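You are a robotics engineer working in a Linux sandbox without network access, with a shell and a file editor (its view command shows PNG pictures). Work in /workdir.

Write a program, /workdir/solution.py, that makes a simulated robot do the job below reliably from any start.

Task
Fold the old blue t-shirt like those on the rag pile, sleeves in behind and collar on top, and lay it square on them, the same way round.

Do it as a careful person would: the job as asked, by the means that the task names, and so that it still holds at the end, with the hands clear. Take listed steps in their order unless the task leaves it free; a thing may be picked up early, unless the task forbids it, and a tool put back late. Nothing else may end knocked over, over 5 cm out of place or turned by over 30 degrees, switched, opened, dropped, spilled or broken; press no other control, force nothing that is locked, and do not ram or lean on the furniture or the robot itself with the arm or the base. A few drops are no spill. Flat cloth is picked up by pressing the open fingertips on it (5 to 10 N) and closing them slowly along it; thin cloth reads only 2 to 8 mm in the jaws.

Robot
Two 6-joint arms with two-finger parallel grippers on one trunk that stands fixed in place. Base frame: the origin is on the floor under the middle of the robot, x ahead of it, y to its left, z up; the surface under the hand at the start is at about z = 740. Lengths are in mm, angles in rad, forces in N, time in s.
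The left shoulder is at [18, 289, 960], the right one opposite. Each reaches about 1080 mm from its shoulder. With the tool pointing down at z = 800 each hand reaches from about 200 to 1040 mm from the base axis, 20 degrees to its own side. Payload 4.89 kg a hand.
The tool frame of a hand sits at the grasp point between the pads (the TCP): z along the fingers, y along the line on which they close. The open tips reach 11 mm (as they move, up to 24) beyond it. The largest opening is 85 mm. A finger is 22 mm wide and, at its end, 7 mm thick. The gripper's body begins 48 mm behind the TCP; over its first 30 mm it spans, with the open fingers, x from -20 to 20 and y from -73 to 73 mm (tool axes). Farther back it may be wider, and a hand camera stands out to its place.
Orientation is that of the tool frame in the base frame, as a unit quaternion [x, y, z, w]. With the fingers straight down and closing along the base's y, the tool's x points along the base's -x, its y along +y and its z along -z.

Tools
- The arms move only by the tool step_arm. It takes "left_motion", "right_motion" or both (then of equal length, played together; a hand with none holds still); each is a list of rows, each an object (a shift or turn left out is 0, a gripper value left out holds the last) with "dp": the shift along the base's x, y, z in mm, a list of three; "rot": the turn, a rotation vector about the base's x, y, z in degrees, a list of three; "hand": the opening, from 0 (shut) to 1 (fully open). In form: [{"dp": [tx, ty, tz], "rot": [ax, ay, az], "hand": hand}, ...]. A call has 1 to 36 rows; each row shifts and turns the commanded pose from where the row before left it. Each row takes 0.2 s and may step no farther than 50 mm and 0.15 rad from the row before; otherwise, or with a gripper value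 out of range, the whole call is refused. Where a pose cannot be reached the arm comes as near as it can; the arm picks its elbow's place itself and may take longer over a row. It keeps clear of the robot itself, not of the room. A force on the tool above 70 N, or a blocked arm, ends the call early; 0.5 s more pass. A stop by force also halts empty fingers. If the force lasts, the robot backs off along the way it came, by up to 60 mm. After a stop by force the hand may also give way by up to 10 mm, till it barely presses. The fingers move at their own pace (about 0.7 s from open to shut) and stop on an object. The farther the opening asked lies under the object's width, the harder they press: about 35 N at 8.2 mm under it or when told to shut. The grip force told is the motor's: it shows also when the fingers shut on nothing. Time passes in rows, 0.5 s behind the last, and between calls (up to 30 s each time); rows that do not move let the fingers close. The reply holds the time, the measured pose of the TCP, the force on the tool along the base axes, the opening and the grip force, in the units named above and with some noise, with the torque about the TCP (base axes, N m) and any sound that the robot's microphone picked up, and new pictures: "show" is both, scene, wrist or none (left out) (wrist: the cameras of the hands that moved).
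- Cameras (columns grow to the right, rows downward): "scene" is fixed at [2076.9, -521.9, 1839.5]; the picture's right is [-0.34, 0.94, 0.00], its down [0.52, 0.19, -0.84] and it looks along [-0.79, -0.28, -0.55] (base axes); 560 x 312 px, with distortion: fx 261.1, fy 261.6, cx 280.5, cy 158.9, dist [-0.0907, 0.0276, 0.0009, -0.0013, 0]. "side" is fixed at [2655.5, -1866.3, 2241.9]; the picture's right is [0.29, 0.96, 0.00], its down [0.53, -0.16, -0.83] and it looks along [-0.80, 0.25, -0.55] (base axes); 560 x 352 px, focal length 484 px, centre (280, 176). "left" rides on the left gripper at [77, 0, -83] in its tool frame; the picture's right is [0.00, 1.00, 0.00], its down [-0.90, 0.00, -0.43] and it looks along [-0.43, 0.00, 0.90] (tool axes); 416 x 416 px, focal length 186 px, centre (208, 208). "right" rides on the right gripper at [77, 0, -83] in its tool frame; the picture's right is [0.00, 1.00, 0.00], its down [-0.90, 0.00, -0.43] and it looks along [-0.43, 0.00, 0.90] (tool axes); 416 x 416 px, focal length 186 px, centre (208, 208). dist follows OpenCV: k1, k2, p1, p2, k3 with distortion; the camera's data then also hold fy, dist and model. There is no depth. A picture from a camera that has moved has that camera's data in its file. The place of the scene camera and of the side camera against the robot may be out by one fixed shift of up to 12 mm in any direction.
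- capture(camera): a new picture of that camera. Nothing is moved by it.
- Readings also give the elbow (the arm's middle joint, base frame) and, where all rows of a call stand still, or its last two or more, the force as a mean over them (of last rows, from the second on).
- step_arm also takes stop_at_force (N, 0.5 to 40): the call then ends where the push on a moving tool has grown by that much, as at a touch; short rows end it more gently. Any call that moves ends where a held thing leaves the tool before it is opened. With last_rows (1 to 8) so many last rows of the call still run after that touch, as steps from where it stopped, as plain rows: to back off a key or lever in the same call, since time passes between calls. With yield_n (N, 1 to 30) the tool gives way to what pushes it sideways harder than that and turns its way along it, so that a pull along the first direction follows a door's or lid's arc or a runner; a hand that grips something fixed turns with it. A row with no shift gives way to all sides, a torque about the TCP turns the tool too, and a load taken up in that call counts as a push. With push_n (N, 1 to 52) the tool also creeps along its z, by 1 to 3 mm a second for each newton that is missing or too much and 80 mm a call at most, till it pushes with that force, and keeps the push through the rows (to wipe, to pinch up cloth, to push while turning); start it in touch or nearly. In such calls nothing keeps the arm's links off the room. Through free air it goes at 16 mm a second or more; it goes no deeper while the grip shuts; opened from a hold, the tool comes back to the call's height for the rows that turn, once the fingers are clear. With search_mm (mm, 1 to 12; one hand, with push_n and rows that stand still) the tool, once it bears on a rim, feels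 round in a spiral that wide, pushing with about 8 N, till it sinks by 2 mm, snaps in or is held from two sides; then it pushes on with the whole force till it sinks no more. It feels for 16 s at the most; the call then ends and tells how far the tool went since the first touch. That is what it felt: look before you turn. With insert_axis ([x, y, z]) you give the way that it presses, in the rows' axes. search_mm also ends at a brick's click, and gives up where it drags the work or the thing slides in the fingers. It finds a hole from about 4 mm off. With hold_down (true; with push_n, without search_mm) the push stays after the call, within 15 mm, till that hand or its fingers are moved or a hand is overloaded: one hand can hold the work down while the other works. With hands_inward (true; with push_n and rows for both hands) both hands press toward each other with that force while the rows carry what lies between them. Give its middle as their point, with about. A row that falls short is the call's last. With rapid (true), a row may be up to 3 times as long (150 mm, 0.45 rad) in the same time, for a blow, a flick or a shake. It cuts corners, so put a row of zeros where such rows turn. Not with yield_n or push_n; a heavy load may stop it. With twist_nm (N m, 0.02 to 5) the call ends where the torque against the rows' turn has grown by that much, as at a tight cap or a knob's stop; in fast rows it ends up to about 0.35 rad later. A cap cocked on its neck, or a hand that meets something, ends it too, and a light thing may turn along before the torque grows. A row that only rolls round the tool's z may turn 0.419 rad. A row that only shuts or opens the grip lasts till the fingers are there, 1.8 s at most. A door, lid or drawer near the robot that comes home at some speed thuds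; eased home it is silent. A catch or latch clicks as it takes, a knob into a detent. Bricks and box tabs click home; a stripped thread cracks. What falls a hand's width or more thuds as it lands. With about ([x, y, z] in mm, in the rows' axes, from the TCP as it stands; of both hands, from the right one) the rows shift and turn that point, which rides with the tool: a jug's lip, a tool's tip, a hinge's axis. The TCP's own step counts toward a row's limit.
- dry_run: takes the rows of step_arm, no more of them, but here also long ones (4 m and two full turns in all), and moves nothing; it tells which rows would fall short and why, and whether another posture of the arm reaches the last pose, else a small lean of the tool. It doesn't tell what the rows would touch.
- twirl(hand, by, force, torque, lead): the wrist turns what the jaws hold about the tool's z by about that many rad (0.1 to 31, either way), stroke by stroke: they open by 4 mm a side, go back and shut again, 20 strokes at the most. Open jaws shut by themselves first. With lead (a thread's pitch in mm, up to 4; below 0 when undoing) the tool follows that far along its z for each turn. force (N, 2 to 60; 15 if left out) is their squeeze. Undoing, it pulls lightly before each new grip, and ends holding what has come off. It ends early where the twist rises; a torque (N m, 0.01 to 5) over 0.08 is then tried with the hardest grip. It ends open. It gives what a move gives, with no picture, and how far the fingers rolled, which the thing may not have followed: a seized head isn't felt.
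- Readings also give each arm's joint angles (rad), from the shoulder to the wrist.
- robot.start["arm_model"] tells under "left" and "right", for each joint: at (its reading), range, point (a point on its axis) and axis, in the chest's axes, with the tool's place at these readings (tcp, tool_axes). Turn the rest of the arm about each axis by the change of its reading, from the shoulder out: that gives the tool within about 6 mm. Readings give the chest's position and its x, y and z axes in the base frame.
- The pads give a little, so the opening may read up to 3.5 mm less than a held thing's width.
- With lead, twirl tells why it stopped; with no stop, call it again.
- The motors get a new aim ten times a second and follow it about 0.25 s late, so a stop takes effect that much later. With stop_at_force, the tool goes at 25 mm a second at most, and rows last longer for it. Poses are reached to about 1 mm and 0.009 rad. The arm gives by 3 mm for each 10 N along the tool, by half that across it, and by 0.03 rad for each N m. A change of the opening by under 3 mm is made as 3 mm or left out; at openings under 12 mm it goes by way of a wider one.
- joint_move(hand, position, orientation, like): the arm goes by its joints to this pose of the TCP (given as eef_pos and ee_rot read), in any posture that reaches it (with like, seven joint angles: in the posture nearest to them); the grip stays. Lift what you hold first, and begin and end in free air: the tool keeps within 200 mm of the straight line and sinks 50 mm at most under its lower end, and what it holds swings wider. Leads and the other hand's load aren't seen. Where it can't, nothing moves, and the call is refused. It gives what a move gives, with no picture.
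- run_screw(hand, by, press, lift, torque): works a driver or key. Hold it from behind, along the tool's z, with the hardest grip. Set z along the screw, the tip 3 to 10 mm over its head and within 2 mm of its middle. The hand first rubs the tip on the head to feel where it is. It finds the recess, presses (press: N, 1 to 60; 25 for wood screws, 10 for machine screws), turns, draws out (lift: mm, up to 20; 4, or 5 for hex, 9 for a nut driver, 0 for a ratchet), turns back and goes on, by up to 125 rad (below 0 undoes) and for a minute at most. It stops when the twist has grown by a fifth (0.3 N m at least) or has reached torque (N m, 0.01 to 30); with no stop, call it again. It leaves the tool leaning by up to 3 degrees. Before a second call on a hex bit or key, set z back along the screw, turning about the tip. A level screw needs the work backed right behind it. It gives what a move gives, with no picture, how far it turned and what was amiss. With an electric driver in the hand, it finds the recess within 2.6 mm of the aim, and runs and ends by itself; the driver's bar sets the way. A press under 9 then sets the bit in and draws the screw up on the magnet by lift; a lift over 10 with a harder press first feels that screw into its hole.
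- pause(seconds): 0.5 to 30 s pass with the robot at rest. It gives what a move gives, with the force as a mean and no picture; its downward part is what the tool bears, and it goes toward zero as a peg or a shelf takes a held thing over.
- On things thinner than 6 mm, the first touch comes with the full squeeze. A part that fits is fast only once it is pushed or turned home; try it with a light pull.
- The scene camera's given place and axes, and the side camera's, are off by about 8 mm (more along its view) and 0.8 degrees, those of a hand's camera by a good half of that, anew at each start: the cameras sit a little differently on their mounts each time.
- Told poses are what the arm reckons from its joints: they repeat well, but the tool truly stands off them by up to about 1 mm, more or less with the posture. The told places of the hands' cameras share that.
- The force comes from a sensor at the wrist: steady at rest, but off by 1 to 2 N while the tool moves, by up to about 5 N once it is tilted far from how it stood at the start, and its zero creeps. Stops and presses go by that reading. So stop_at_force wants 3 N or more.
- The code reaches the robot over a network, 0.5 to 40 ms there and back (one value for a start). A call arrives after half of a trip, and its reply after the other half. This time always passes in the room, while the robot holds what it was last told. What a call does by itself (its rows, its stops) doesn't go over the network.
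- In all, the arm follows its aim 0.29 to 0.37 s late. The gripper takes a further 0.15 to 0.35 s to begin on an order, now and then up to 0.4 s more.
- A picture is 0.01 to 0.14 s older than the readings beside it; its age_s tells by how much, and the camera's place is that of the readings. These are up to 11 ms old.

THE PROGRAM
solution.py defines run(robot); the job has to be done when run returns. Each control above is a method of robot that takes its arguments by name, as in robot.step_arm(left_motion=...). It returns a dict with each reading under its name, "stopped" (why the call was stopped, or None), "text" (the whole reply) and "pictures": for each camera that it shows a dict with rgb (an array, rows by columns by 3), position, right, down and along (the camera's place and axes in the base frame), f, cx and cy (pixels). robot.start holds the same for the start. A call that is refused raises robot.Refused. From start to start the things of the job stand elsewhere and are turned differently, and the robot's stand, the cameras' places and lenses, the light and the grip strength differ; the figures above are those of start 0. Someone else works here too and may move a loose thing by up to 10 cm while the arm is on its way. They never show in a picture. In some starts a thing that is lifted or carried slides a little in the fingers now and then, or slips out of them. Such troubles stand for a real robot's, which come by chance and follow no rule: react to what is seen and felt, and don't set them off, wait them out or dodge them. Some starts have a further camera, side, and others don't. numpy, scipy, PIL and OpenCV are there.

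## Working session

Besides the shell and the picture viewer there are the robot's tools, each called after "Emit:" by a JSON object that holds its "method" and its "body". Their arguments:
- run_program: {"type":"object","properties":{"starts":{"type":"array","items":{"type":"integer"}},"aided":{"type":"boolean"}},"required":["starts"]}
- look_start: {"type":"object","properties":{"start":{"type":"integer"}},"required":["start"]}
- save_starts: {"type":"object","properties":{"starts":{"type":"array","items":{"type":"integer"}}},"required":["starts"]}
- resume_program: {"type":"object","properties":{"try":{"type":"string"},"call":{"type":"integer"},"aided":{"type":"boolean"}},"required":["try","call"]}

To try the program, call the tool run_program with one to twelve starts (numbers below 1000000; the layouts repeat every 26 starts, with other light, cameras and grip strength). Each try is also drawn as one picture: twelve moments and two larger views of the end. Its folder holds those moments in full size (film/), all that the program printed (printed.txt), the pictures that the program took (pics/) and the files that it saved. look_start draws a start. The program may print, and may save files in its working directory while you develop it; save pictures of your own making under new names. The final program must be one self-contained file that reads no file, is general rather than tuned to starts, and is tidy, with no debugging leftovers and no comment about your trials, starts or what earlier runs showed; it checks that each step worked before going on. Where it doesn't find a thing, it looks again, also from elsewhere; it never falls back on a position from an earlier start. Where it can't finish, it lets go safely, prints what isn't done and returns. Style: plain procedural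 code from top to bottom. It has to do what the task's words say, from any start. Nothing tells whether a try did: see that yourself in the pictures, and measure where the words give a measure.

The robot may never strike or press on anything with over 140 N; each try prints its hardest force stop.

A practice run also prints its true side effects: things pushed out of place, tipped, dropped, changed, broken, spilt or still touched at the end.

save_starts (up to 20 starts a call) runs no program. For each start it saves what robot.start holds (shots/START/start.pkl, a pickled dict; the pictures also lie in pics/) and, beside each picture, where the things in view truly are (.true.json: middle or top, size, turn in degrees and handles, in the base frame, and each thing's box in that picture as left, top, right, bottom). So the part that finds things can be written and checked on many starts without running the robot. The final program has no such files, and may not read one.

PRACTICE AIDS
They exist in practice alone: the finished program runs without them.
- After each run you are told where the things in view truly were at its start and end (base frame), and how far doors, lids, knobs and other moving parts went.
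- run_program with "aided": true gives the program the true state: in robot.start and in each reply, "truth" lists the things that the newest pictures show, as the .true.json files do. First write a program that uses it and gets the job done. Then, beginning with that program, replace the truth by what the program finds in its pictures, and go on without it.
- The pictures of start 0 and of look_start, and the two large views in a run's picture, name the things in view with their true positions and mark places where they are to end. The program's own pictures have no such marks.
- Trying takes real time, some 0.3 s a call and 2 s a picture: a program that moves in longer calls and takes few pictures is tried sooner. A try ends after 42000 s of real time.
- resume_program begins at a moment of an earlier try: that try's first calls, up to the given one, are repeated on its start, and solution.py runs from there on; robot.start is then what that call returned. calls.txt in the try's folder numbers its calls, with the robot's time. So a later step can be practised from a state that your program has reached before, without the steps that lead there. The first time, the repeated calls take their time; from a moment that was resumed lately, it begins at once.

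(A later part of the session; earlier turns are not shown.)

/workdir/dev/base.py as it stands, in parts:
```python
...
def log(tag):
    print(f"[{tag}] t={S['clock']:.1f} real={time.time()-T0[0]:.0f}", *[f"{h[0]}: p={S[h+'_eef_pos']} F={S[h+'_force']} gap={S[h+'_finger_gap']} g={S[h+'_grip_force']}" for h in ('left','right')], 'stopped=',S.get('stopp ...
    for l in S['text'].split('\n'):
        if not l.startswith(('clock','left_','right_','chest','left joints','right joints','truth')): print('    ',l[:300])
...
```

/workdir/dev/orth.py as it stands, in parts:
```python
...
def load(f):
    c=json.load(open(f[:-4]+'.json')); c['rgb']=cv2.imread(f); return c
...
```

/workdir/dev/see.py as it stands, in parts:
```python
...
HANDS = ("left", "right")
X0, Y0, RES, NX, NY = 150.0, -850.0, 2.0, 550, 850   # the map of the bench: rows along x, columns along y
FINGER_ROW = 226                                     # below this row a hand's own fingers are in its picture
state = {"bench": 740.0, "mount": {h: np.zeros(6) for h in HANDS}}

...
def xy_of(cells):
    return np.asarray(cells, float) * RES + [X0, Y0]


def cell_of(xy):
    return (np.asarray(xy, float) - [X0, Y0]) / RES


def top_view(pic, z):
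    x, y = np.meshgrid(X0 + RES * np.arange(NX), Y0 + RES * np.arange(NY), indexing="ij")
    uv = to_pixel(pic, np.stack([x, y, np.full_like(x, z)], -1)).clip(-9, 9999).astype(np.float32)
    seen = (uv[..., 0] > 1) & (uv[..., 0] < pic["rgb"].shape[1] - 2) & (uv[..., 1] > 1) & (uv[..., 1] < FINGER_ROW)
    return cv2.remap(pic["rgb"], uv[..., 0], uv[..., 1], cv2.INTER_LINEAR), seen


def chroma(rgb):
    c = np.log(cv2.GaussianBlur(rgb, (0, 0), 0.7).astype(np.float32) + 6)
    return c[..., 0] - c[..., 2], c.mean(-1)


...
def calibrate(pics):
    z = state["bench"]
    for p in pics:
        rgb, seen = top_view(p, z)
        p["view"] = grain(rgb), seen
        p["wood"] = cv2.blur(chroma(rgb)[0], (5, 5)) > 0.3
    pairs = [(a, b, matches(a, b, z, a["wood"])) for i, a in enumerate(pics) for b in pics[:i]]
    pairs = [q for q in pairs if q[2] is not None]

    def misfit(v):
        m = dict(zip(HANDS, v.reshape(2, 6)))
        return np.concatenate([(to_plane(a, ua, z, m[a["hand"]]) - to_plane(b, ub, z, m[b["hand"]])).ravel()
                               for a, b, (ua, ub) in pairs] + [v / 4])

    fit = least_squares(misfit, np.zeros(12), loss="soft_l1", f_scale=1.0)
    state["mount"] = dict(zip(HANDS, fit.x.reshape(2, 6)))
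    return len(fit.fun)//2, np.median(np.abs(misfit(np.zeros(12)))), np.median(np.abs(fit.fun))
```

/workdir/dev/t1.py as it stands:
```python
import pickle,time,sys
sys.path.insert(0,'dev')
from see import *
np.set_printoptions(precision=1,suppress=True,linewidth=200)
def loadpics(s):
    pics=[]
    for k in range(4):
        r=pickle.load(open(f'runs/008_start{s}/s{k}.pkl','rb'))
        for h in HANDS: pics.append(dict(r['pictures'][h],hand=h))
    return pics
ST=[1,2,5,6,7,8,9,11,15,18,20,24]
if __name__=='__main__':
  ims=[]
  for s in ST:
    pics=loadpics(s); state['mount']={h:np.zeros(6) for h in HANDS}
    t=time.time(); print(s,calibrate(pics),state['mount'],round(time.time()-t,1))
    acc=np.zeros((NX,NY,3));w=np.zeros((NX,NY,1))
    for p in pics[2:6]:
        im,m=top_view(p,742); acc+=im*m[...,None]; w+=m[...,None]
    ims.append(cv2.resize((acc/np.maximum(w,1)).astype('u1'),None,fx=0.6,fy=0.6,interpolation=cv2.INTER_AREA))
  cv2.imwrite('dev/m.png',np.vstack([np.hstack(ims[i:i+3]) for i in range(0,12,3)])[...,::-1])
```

View /workdir/dev/m.png

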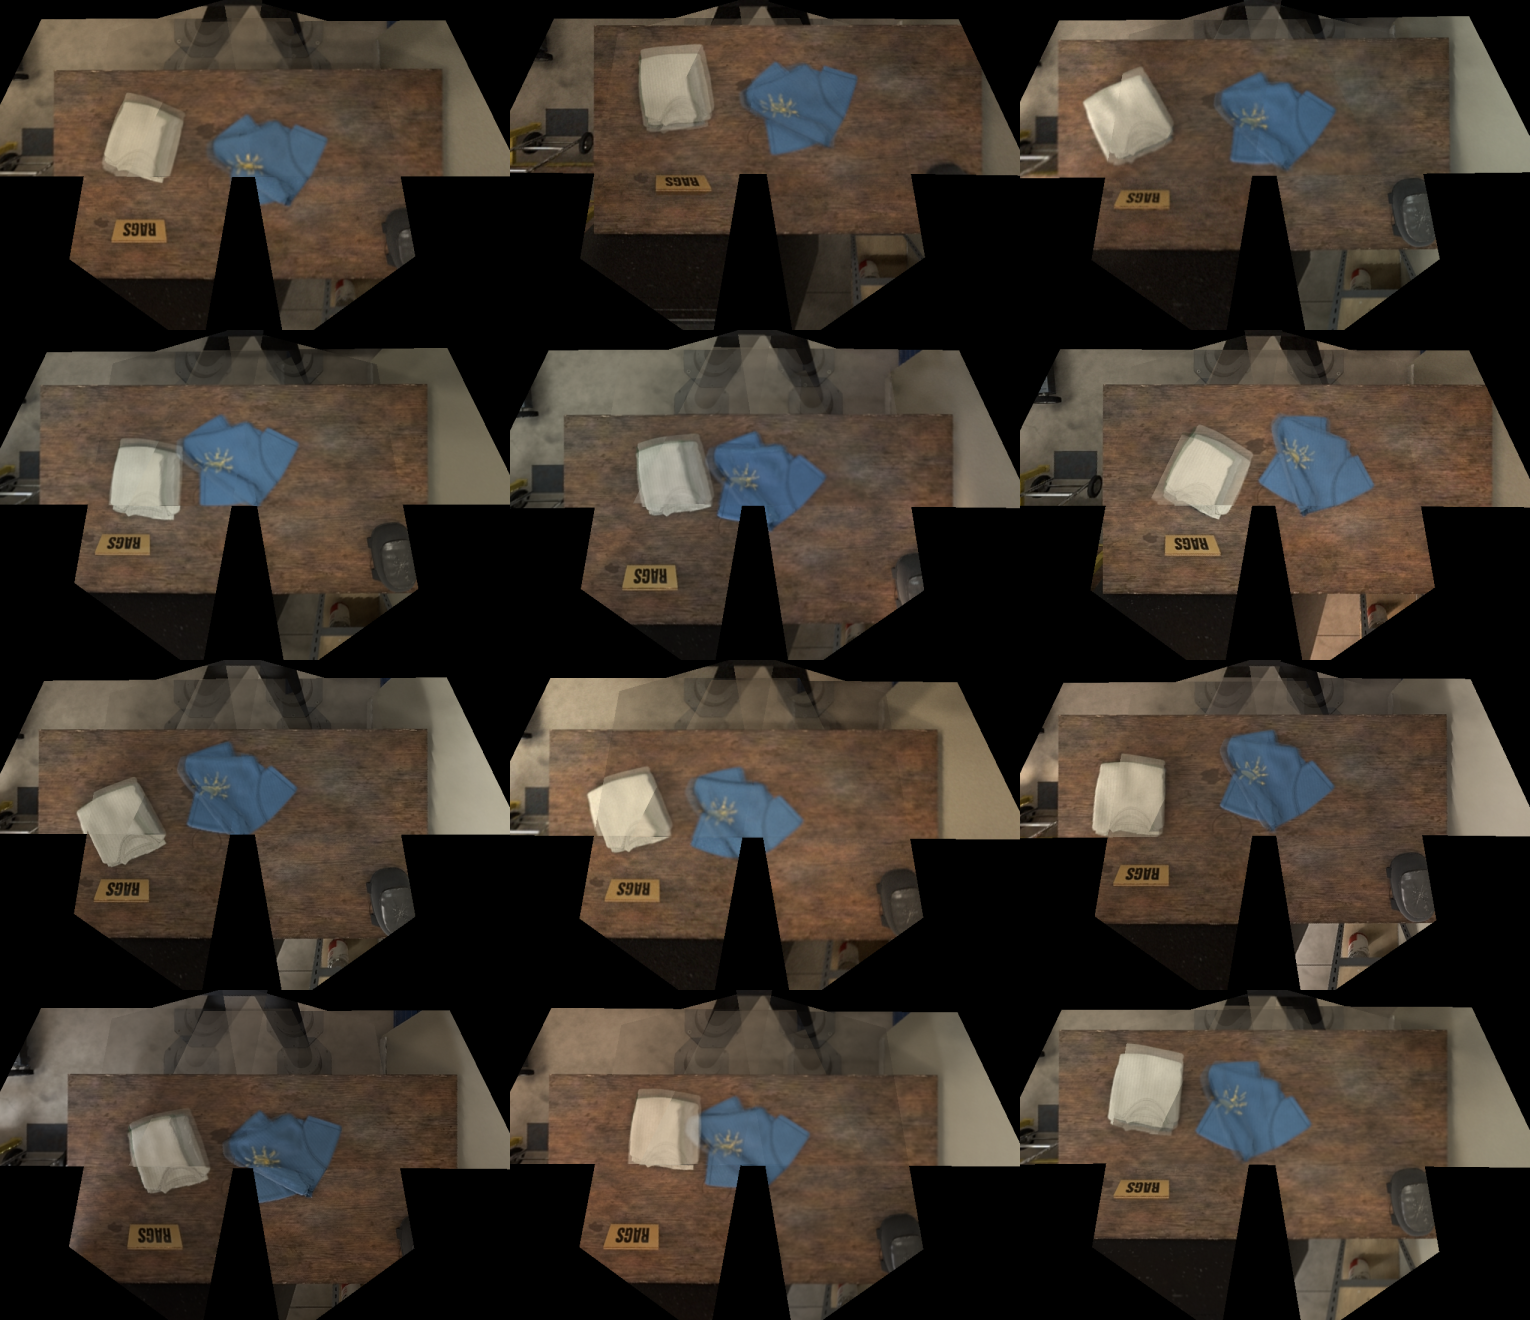

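```bash
cd /workdir; cat > dev/t2.py <<'E'
from t1 import *
import json,glob
def truth(s):
    T={}
    for f in glob.glob(f'shots/{s}/pics/*.true.json'):
        for t in json.load(open(f))['things']: T[t['name']]=t
    return T
if __name__=='__main__':
  for s in ST:
    pics=loadpics(s); T=truth(s)
    r=pickle.load(open(f'runs/008_start{s}/s2.pkl','rb'))
    sx=[t for t in r['truth']['things'] if 'sign' in t['name']] if isinstance(r['truth'],dict) else [t for t in r['truth'] if 'sign' in t['name']]
    edge=(sx[0]['centre'][0] if sx else T['cardboard sign']['centre'][0])-531
    for p in pics[4:6]:
        im,m=top_view(p,742)
        c=np.log(cv2.GaussianBlur(im,(0,0),1.5).astype('f4')+6); rb=c[...,0]-c[...,2]; rg=c[...,0]-c[...,1]; L=c.mean(-1)
        x,y=np.meshgrid(X0+RES*np.arange(NX),Y0+RES*np.arange(NY),indexing='ij')
        b=T['blue t-shirt']['centre'];w=T['folded white t-shirt']['centre']
        db=np.hypot(x-b[0],y-b[1]);dw=np.hypot(x-w[0],y-w[1])
        regs=dict(wood=(x>edge+20)&(x<edge+680)&(db>260)&(dw>230)&(y>-250)&(y<360),floor=(x<edge-15)&(x>edge-70),blue=db<100,white=dw<80)
        o=''
        for k,q in regs.items():
            q=q&m
            if q.sum()>50: o+=f' {k} rb'+'%5.2f %5.2f %5.2f'%tuple(np.percentile(rb[q],[2,50,98]))+' rg%5.2f %5.2f %5.2f'%tuple(np.percentile(rg[q],[2,50,98]))+' L%.1f |'%np.median(L[q])
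        print(s,p['hand'][0],o)
E
cd /workdir; PYTHONPATH=dev python3 dev/t2.py
```

```text
Traceback (most recent call last):
  File "/workdir/dev/t2.py", line 1, in <module>
    from t1 import *
  File "/workdir/dev/t1.py", line 3, in <module>
    from see import *
  File "/workdir/dev/see.py", line 2, in <module>
    import cv2
ModuleNotFoundError: No module named 'cv2'
```

```bash
cd /workdir; python3 dev/t2.py
```

```text
1 l  wood rb 0.33  0.51  0.65 rg 0.14  0.25  0.32 L4.3 | floor rb 0.16  0.34  0.36 rg 0.05  0.12  0.14 L4.3 | blue rb-0.52 -0.50  0.09 rg-0.32 -0.30  0.00 L4.6 |
1 r  wood rb 0.50  0.57  0.68 rg 0.23  0.27  0.33 L4.3 | floor rb 0.23  0.38  0.40 rg 0.08  0.14  0.16 L4.4 | blue rb-0.47 -0.44 -0.36 rg-0.29 -0.27 -0.22 L4.6 | white rb 0.25  0.26  0.28 rg 0.07  0.08  0.09 L5.1 |
2 l  wood rb 0.31  0.49  0.61 rg 0.16  0.25  0.31 L4.3 | floor rb 0.10  0.30  0.44 rg 0.00  0.12  0.23 L4.5 | blue rb-0.55 -0.52  0.29 rg-0.32 -0.30  0.06 L4.6 |
2 r  wood rb 0.37  0.49  0.81 rg 0.17  0.24  0.32 L4.4 | floor rb 0.21  0.32  0.49 rg 0.06  0.13  0.26 L3.0 | white rb 0.19  0.20  0.22 rg 0.05  0.06  0.07 L5.2 |
5 l  wood rb 0.17  0.34  0.47 rg 0.05  0.15  0.22 L4.3 | floor rb 0.08  0.18  0.29 rg 0.00  0.05  0.12 L4.2 | blue rb-0.67 -0.65 -0.62 rg-0.41 -0.39 -0.36 L4.6 |
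5 r  wood rb 0.39  0.50  0.62 rg 0.19  0.24  0.30 L4.2 | floor rb 0.24  0.30  0.47 rg 0.07  0.12  0.24 L4.2 | blue rb-0.55 -0.51  0.15 rg-0.33 -0.30  0.03 L4.4 | white rb 0.18  0.21  0.22 rg 0.05  0.06  0.07 L5.0 |
6 l  wood rb 0.30  0.45  0.62 rg 0.12  0.21  0.30 L4.4 | floor rb 0.15  0.27  0.31 rg 0.03  0.09  0.13 L3.8 | blue rb-0.55 -0.53 -0.51 rg-0.34 -0.32 -0.31 L4.7 |
6 r  wood rb 0.35  0.43  0.53 rg 0.16  0.20  0.26 L4.4 | floor rb 0.07  0.18  0.24 rg 0.00  0.05  0.09 L4.0 | blue rb-0.62 -0.59  0.11 rg-0.37 -0.34 -0.01 L4.7 | white rb 0.10  0.10  0.12 rg 0.01  0.01  0.01 L5.1 |
7 l  wood rb 0.20  0.39  0.54 rg 0.09  0.21  0.28 L4.4 | floor rb 0.01  0.20  0.23 rg-0.01  0.07  0.11 L4.5 | blue rb-0.64 -0.60 -0.57 rg-0.36 -0.33 -0.30 L4.6 |
7 r  wood rb 0.30  0.36  0.45 rg 0.15  0.18  0.21 L4.2 | floor rb-0.02  0.16  0.20 rg-0.04  0.03  0.08 L4.5 | blue rb-0.66 -0.63 -0.05 rg-0.37 -0.34 -0.07 L4.5 | white rb 0.07  0.09  0.10 rg-0.01  0.01  0.02 L5.1 |
8 l  wood rb 0.38  0.57  0.70 rg 0.20  0.29  0.35 L4.5 | floor rb 0.25  0.33  0.43 rg 0.11  0.14  0.24 L4.4 | blue rb-0.48 -0.46  0.53 rg-0.28 -0.26  0.13 L4.7 |
8 r  wood rb 0.37  0.49  0.66 rg 0.17  0.23  0.27 L4.5 | floor rb 0.11  0.22  0.27 rg 0.02  0.07  0.11 L4.5 | white rb 0.12  0.13  0.14 rg 0.02  0.02  0.03 L5.3 |
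9 l  wood rb 0.25  0.41  0.57 rg 0.10  0.20  0.28 L4.3 | floor rb 0.06  0.22  0.24 rg 0.00  0.08  0.10 L4.2 | blue rb-0.61 -0.59 -0.56 rg-0.36 -0.34 -0.32 L4.6 |
9 r  wood rb 0.42  0.49  0.61 rg 0.20  0.23  0.29 L4.1 | floor rb 0.11  0.26  0.28 rg 0.03  0.10  0.12 L4.1 | blue rb-0.56 -0.53  0.17 rg-0.34 -0.31  0.01 L4.4 | white rb 0.16  0.17  0.19 rg 0.04  0.04  0.05 L5.0 |
11 l  wood rb 0.41  0.56  0.73 rg 0.18  0.28  0.36 L4.4 | floor rb 0.26  0.41  0.44 rg 0.10  0.16  0.19 L4.1 | blue rb-0.44 -0.43 -0.41 rg-0.27 -0.25 -0.24 L4.7 |
11 r  wood rb 0.46  0.54  0.64 rg 0.21  0.25  0.31 L4.4 | floor rb 0.18  0.34  0.37 rg 0.05  0.12  0.14 L4.1 | blue rb-0.52 -0.48  0.20 rg-0.32 -0.29  0.04 L4.7 | white rb 0.21  0.22  0.23 rg 0.05  0.06  0.07 L5.2 |
15 l  wood rb 0.27  0.44  0.58 rg 0.13  0.23  0.31 L4.3 | floor rb 0.09  0.24  0.27 rg 0.06  0.11  0.15 L4.3 | blue rb-0.58 -0.56 -0.53 rg-0.33 -0.31 -0.28 L4.5 |
15 r  wood rb 0.47  0.54  0.67 rg 0.22  0.26  0.32 L4.2 | floor rb 0.22  0.31  0.37 rg 0.08  0.12  0.17 L4.5 | blue rb-0.50 -0.48  0.18 rg-0.30 -0.28  0.03 L4.6 | white rb 0.21  0.23  0.24 rg 0.07  0.07  0.08 L5.1 |Traceback (most recent call last):
  File "/workdir/dev/t2.py", line 13, in <module>
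    edge=(sx[0]['centre'][0] if sx else T['cardboard sign']['centre'][0])-531
                                        ~^^^^^^^^^^^^^^^^^^
KeyError: 'cardboard sign'
```

```bash
cd /workdir; python3 - <<'E'
s=open('dev/see.py').read()
s=s.replace('''    seen = (uv[..., 0] > 1) & (uv[..., 0] < pic["rgb"].shape[1] - 2) & (uv[..., 1] > 1) & (uv[..., 1] < FINGER_ROW)
    return cv2.remap(pic["rgb"], uv[..., 0], uv[..., 1], cv2.INTER_LINEAR), seen
''','''    u, v = uv[..., 0], uv[..., 1]
    between = (np.abs(u - pic["cx"]) < pic.get("gap", 0) * 0.8 - 18) & (v < 310)
    seen = (u > 1) & (u < pic["rgb"].shape[1] - 2) & (v > 1) & ((v < FINGER_ROW) | between)
    return cv2.remap(pic["rgb"], u, v, cv2.INTER_LINEAR), seen
''')
s=s.replace('''def chroma(rgb):
    c = np.log(cv2.GaussianBlur(rgb, (0, 0), 0.7).astype(np.float32) + 6)
    return c[..., 0] - c[..., 2], c.mean(-1)
''','''def tones(rgb):
    """Warmth (red over blue) and lightness, as logarithms."""
    c = np.log(cv2.GaussianBlur(rgb.astype(np.float32), (0, 0), 0.7) + 6)
    return c[..., 0] - c[..., 2], c.mean(-1)


def learn_wood(pic):
    """The bench's tones in this camera: the commonest among the warm, middling pixels."""
    warm, light = tones(pic["rgb"][:FINGER_ROW])
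    some = (warm > np.percentile(warm, 55)) & (light > 3.5)
    state["wood"][pic["hand"]] = np.median(warm[some]) - 0.04, np.median(light[some])


def bench_map(pics, z):
    """Warmth and lightness against the wood on the level z, averaged over the pictures that see each spot."""
    total, count = np.zeros((2, NX, NY), np.float32), np.zeros((NX, NY), np.float32)
    for pic in pics:
        rgb, seen = top_view(pic, z)
        total += (np.array(tones(rgb)) - np.array(state["wood"][pic["hand"]], np.float32)[:, None, None]) * seen
        count += seen
    warm, light = total / np.maximum(count, 1)
    return warm, light, count > 0


def largest(mask):
    labels, n = ndimage.label(ndimage.binary_opening(mask, iterations=2))
    if n == 0:
        return np.zeros_like(mask)
    return ndimage.binary_fill_holes(labels == 1 + np.bincount(labels.ravel())[1:].argmax())


def outline(mask):
    """The mask's border in the base frame, anticlockwise from above, one point a millimetre."""
    c = max(cv2.findContours(mask.astype(np.uint8), cv2.RETR_EXTERNAL, cv2.CHAIN_APPROX_NONE)[0], key=len)
    p = ndimage.gaussian_filter1d(xy_of(c[:, 0, ::-1]), 1.2, axis=0, mode="wrap")
    if np.sum(p[:, 0] * np.roll(p[:, 1], -1) - p[:, 1] * np.roll(p[:, 0], -1)) < 0:
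        p = p[::-1]
    p = np.vstack([p, p[:1]])
    s = np.r_[0, np.cumsum(np.linalg.norm(np.diff(p, axis=0), axis=1))]
    return np.c_[np.interp(np.arange(int(s[-1])), s, p[:, 0]), np.interp(np.arange(int(s[-1])), s, p[:, 1])]


def blue_mask(pics, z):
    warm, light, seen = bench_map(pics, z)
    blue = (warm < -0.55) & (light > -0.9) & seen
    x = X0 + RES * np.arange(NX)[:, None]
    return largest(ndimage.binary_closing(blue & (x > state["near"] - 40), iterations=2)), seen


def unit(v):
    return np.asarray(v, float) / np.linalg.norm(v)


def across(v):
    return np.array([-v[1], v[0]])


def straight_run(line, i, way):
    """How far the outline runs straight from point i."""
    for n in range(30, 300, 4):
        pts = line[(i + way * np.arange(4, n)) % len(line)]
        if np.abs((pts - pts[0]) @ across(unit(pts[-1] - pts[0]))).max() > 6:
            break
    return n


def find_sleeves(line):
    """The two sleeve tips: square corners, each with a cuff on one side and a long edge that runs towards the other."""
    back, ahead = np.roll(line, 50, 0) - line, np.roll(line, -50, 0) - line
    angle = np.degrees(np.arctan2(ahead[:, 0] * back[:, 1] - ahead[:, 1] * back[:, 0], (ahead * back).sum(1))) % 360
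    corners = np.flatnonzero((angle == ndimage.minimum_filter1d(angle, 61, mode="wrap")) & (angle < 115) & (angle > 60))
    runs = {(i, way): straight_run(line, i, way) for i in corners for way in (1, -1)}

    def fault(i, way):
        return abs(angle[i] - 86) / 15 + abs(runs[i, -way] - CUFF) / 25 + max(0, SLEEVE - runs[i, way]) / 15

    pairs = [(fault(r, 1) + fault(l, -1), l, r) for r in corners for l in corners if 2 * SLEEVE < (l - r) % len(line) < 1.2 * SPAN]
    if not pairs or min(pairs)[0] > 5:
        return None
    print('   sleeve pairs', np.round(sorted(pairs)[:3], 1).tolist())
    return dict(zip(HANDS, min(pairs)[1:]))


def bench_edges(pics):
    """The x of the bench's near and far edge."""
    warm, light, seen = bench_map(pics, state["bench"])
    wood = np.where(seen & (warm > -0.55), np.clip(warm, -0.2, 0) + 0.2 * np.clip(light + 0.4, -1, 0), np.nan)
    wood = np.ma.masked_invalid(wood[:, int(cell_of([0, -200])[1]):int(cell_of([0, 380])[1])])
    profile = np.ma.median(wood, axis=1).filled(-0.3)
    inside = ndimage.binary_closing(profile > -0.11, iterations=6)
    rows = np.flatnonzero(largest(np.tile(inside[:, None], 9))[:, 4])
    return xy_of([rows[0], 0])[0], xy_of([rows[-1], 0])[0]
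''')
s=s.replace('cv2.blur(chroma(rgb)[0], (5, 5)) > 0.3','cv2.blur(tones(rgb)[0], (5, 5)) > state["wood"][p["hand"]][0] - 0.17')
s=s.replace('state = {"bench": 740.0, ','CUFF, SLEEVE, SPAN = 115, 140, 545\nstate = {"bench": 740.0, "wood": {}, "near": 0, ')
open('dev/see.py','w').write(s)
E
cat > dev/t3.py <<'E'
from t2 import *
ims=[]
for s in ST:
    pics=loadpics(s); state['mount']={h:np.zeros(6) for h in HANDS}; T=truth(s)
    for p in pics: p['gap']=85
    for p in pics[4:6]: learn_wood(p)
    c=calibrate(pics)
    state['near'],far=bench_edges(pics[2:6])
    m,seen=blue_mask(pics[2:8],743)
    line=outline(m); sl=find_sleeves(line)
    oc=np.array(T['blue t-shirt']['own_corners'])[:,:2]
    print(s,c[0],np.round(list(state['wood'].values()),2).tolist(),'edges',state['near'],far,'err L',line[sl['left']]-oc[3],'R',line[sl['right']]-oc[2])
    warm,light,seen=bench_map(pics[2:6],742)
    im=np.dstack([np.clip(warm*300+150,0,255)]*3).astype('u1')
    for q in line[::3]: r,cc=cell_of(q); cv2.circle(im,(int(cc),int(r)),1,(255,0,0),-1)
    for h in HANDS: r,cc=cell_of(line[sl[h]]); cv2.circle(im,(int(cc),int(r)),7,(0,255,0) if h=='left' else (0,0,255),2)
    ims.append(cv2.resize(im,None,fx=0.6,fy=0.6,interpolation=cv2.INTER_AREA))
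cv2.imwrite('dev/m.png',np.vstack([np.hstack(ims[i:i+3]) for i in range(0,12,3)])[...,::-1])
E
python3 dev/t3.py
```

```text
   sleeve pairs [[2.8, 835.0, 386.0], [6.9, 386.0, 1138.0], [11.5, 1138.0, 578.0]]
1 1042 [[0.4699999988079071, 4.300000190734863], [0.5699999928474426, 4.369999885559082]] edges 380.0 1084.0 err L [-10.   -1.9] R [-6.4 -9.3]
   sleeve pairs [[2.8, 821.0, 378.0], [7.6, 378.0, 0.0], [12.1, 0.0, 575.0]]
2 1102 [[0.4699999988079071, 4.239999771118164], [0.5199999809265137, 4.25]] edges 232.0 932.0 err L [-5.9 -2.5] R [-3.6 -7.8]
   sleeve pairs [[3.4, 679.0, 233.0], [6.5, 5.0, 429.0], [8.3, 5.0, 679.0]]
5 1137 [[0.33000001311302185, 4.320000171661377], [0.49000000953674316, 4.21999979019165]] edges 508.0 986.0 err L [-9.5  0.6] R [-6.1 -7.9]
   sleeve pairs [[3.9, 690.0, 243.0], [6.4, 8.0, 437.0], [9.9, 8.0, 690.0]]
6 915 [[0.44999998807907104, 4.300000190734863], [0.41999998688697815, 4.409999847412109]] edges 550.0 1034.0 err L [-12.1  -1. ] R [-5.4 -6.1]
   sleeve pairs [[4.5, 621.0, 168.0]]
7 728 [[0.3700000047683716, 4.360000133514404], [0.36000001430511475, 4.340000152587891]] edges 652.0 1236.0 err L [-15.2   0.3] R [-7.4 -5.7]Traceback (most recent call last):
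  File "/workdir/dev/t3.py", line 12, in <module>
    print(s,c[0],np.round(list(state['wood'].values()),2).tolist(),'edges',state['near'],far,'err L',line[sl['left']]-oc[3],'R',line[sl['right']]-oc[2])
                                                                                                          ~~^^^^^^^^
TypeError: 'NoneType' object is not subscriptable
```

```bash
cd /workdir; ls; ls runs; ls dev; cat dev/base.py; nproc; free -g
```

```text
dev
pics
runs
shots
solution.py
start0
003_start0
004_start0
005_start0
006_start0
007_start0
007_start3
007_start4
008_start1
008_start11
008_start15
008_start18
008_start2
008_start20
008_start24
008_start5
008_start6
008_start7
008_start8
008_start9
base.py
m.png
m2.png
mont.py
orth.py
ov.py
ov0.png
ov1.png
ov2.png
ov3.png
see.py
t1.py
t2.py
t3.py
import pickle, time
import numpy as np, cv2
from scipy.spatial.transform import Rotation as Rot, Slerp

S = {}
def keep(r):
    S.update({k: v for k, v in r.items() if k != 'pictures'})
    return r
def pos(h): return np.array(S[h + '_eef_pos'], float)
def rot(h): return Rot.from_quat(S[h + '_ee_rot'])
DOWN = Rot.from_quat([0, 1, 0, 0])
def ori(yaw=0, pitch=0, roll=0):
    return Rot.from_euler('z', yaw, degrees=True) * Rot.from_euler('y', pitch, degrees=True) * Rot.from_euler('x', roll, degrees=True) * DOWN
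def go(robot, step=45, hand=None, **kw):
    T = {h: kw.pop(h) for h in ('left', 'right') if h in kw}
    n = 1
    D = {}
    for h, (p, R) in T.items():
        dp = np.array(p, float) - pos(h); dr = (R * rot(h).inv()).as_rotvec()
        D[h] = dp, dr
        n = max(n, int(np.ceil(np.linalg.norm(dp) / step)), int(np.ceil(np.linalg.norm(dr) / 0.14)))
    k = 0
    while k < n:
        m = min(36, n - k); k += m
        a = {}
        for h, (dp, dr) in D.items():
            row = {'dp': (dp / n).tolist(), 'rot': np.degrees(dr / n).tolist()}
            if hand is not None: row['hand'] = hand
            a[h + '_motion'] = [row] * m
        r = keep(robot.step_arm(**a, **kw))
    return r
N = [0]
def snap(robot, cam, name):
    r = robot.capture(camera=cam)
    pickle.dump(r, open(f'{name}.pkl', 'wb'))
    return r
T0=[time.time()]
def log(tag):
    print(f"[{tag}] t={S['clock']:.1f} real={time.time()-T0[0]:.0f}", *[f"{h[0]}: p={S[h+'_eef_pos']} F={S[h+'_force']} gap={S[h+'_finger_gap']} g={S[h+'_grip_force']}" for h in ('left','right')], 'stopped=',S.get('stopped'))
    for l in S['text'].split('\n'):
        if not l.startswith(('clock','left_','right_','chest','left joints','right joints','truth')): print('    ',l[:300])
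def truth(r):
    for t in r.get('truth',{}).get('things',[]) if isinstance(r.get('truth'),dict) else r.get('truth',[]):
        if t['name'].startswith('blue'): print('    TRUE',{k:v for k,v in t.items() if k not in('box','name')})
def cap(robot,*cams):
    for c in cams:
        r=robot.capture(camera=c)
    truth(r)
    return r
def path(robot, step=40, **kw):
    """kw: left=[(p,R[,hand]),...], right=[...]; waypoints played in as few calls as possible"""
    T = {h: kw.pop(h) for h in ('left', 'right') if h in kw}
    cur = {h: (pos(h), rot(h)) for h in T}
    rows = {h: [] for h in T}
    for i in range(len(next(iter(T.values())))):
        D = {h: (np.array(T[h][i][0], float) - cur[h][0], (T[h][i][1] * cur[h][1].inv()).as_rotvec()) for h in T}
        n = max([1] + [int(np.ceil(max(np.linalg.norm(a) / step, np.linalg.norm(b) / 0.145))) for a, b in D.values()])
        for h, (a, b) in D.items():
            row = {'dp': (a / n).tolist(), 'rot': np.degrees(b / n).tolist()}
            if len(T[h][i]) > 2: row['hand'] = T[h][i][2]
            rows[h] += [row] * n
            cur[h] = (np.array(T[h][i][0], float), T[h][i][1])
    n = len(next(iter(rows.values())))
    for k in range(0, n, 36):
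        r = keep(robot.step_arm(**{h + '_motion': rows[h][k:k + 36] for h in T}, **kw))
    return r
def pinch(robot, hands, g0=0.5, force=7, settle=3, n=5):
    e={'dp':[0,0,-0.01]}
    rows=[e]*settle+[dict(e,hand=float(g)) for g in np.linspace(g0,0.16,n+1)[1:]]+[dict(e,hand=0.0)]*4
    return keep(robot.step_arm(**{h+'_motion':rows for h in hands},push_n=force))
def release(robot, hands, g=0.45):
    return keep(robot.step_arm(**{h+'_motion':[{'hand':g}] for h in hands}))
def mk(**k): return k
def pinch(robot, hands, g0=0.5, force=7, n=5):
    keep(robot.step_arm(**{h+'_motion':[{}]*2 for h in hands},push_n=force)); log('press')
    gs=np.linspace(g0,0.16,n+1)
    ext=lambda g:24-13*g*g
    rows=[{'dp':[0,0,0.8*float(ext(b)-ext(a))],'hand':float(b)} for a,b in zip(gs[:-1],gs[1:])]+[{'dp':[0,0,0.1],'hand':0.0}]*3
    return keep(robot.step_arm(**{h+'_motion':rows for h in hands}))
def things(st):
    t=st['truth']; t=t['things'] if isinstance(t,dict) else t
    return {x['name']:x for x in t}
def from0(st):
    c=np.array(things(st)['blue t-shirt']['own_corners'])[:,:2]
    c0=np.array([[409.0, 99.0], [415.0, -74.0], [581.0, -168.0], [494.0, 194.0]])
    a=(c-c.mean(0))@[1,1j]; b=(c0-c0.mean(0))@[1,1j]
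    th=np.angle((a*b.conj()).sum()); R=np.array([[np.cos(th),-np.sin(th)],[np.sin(th),np.cos(th)]])
    return (lambda p:R@(np.array(p,float)-c0.mean(0))+c.mean(0)), np.degrees(th)
2
               total        used        free      shared  buff/cache   available
Mem:               3           0           3           0           0           3
Swap:              0           0           0
```

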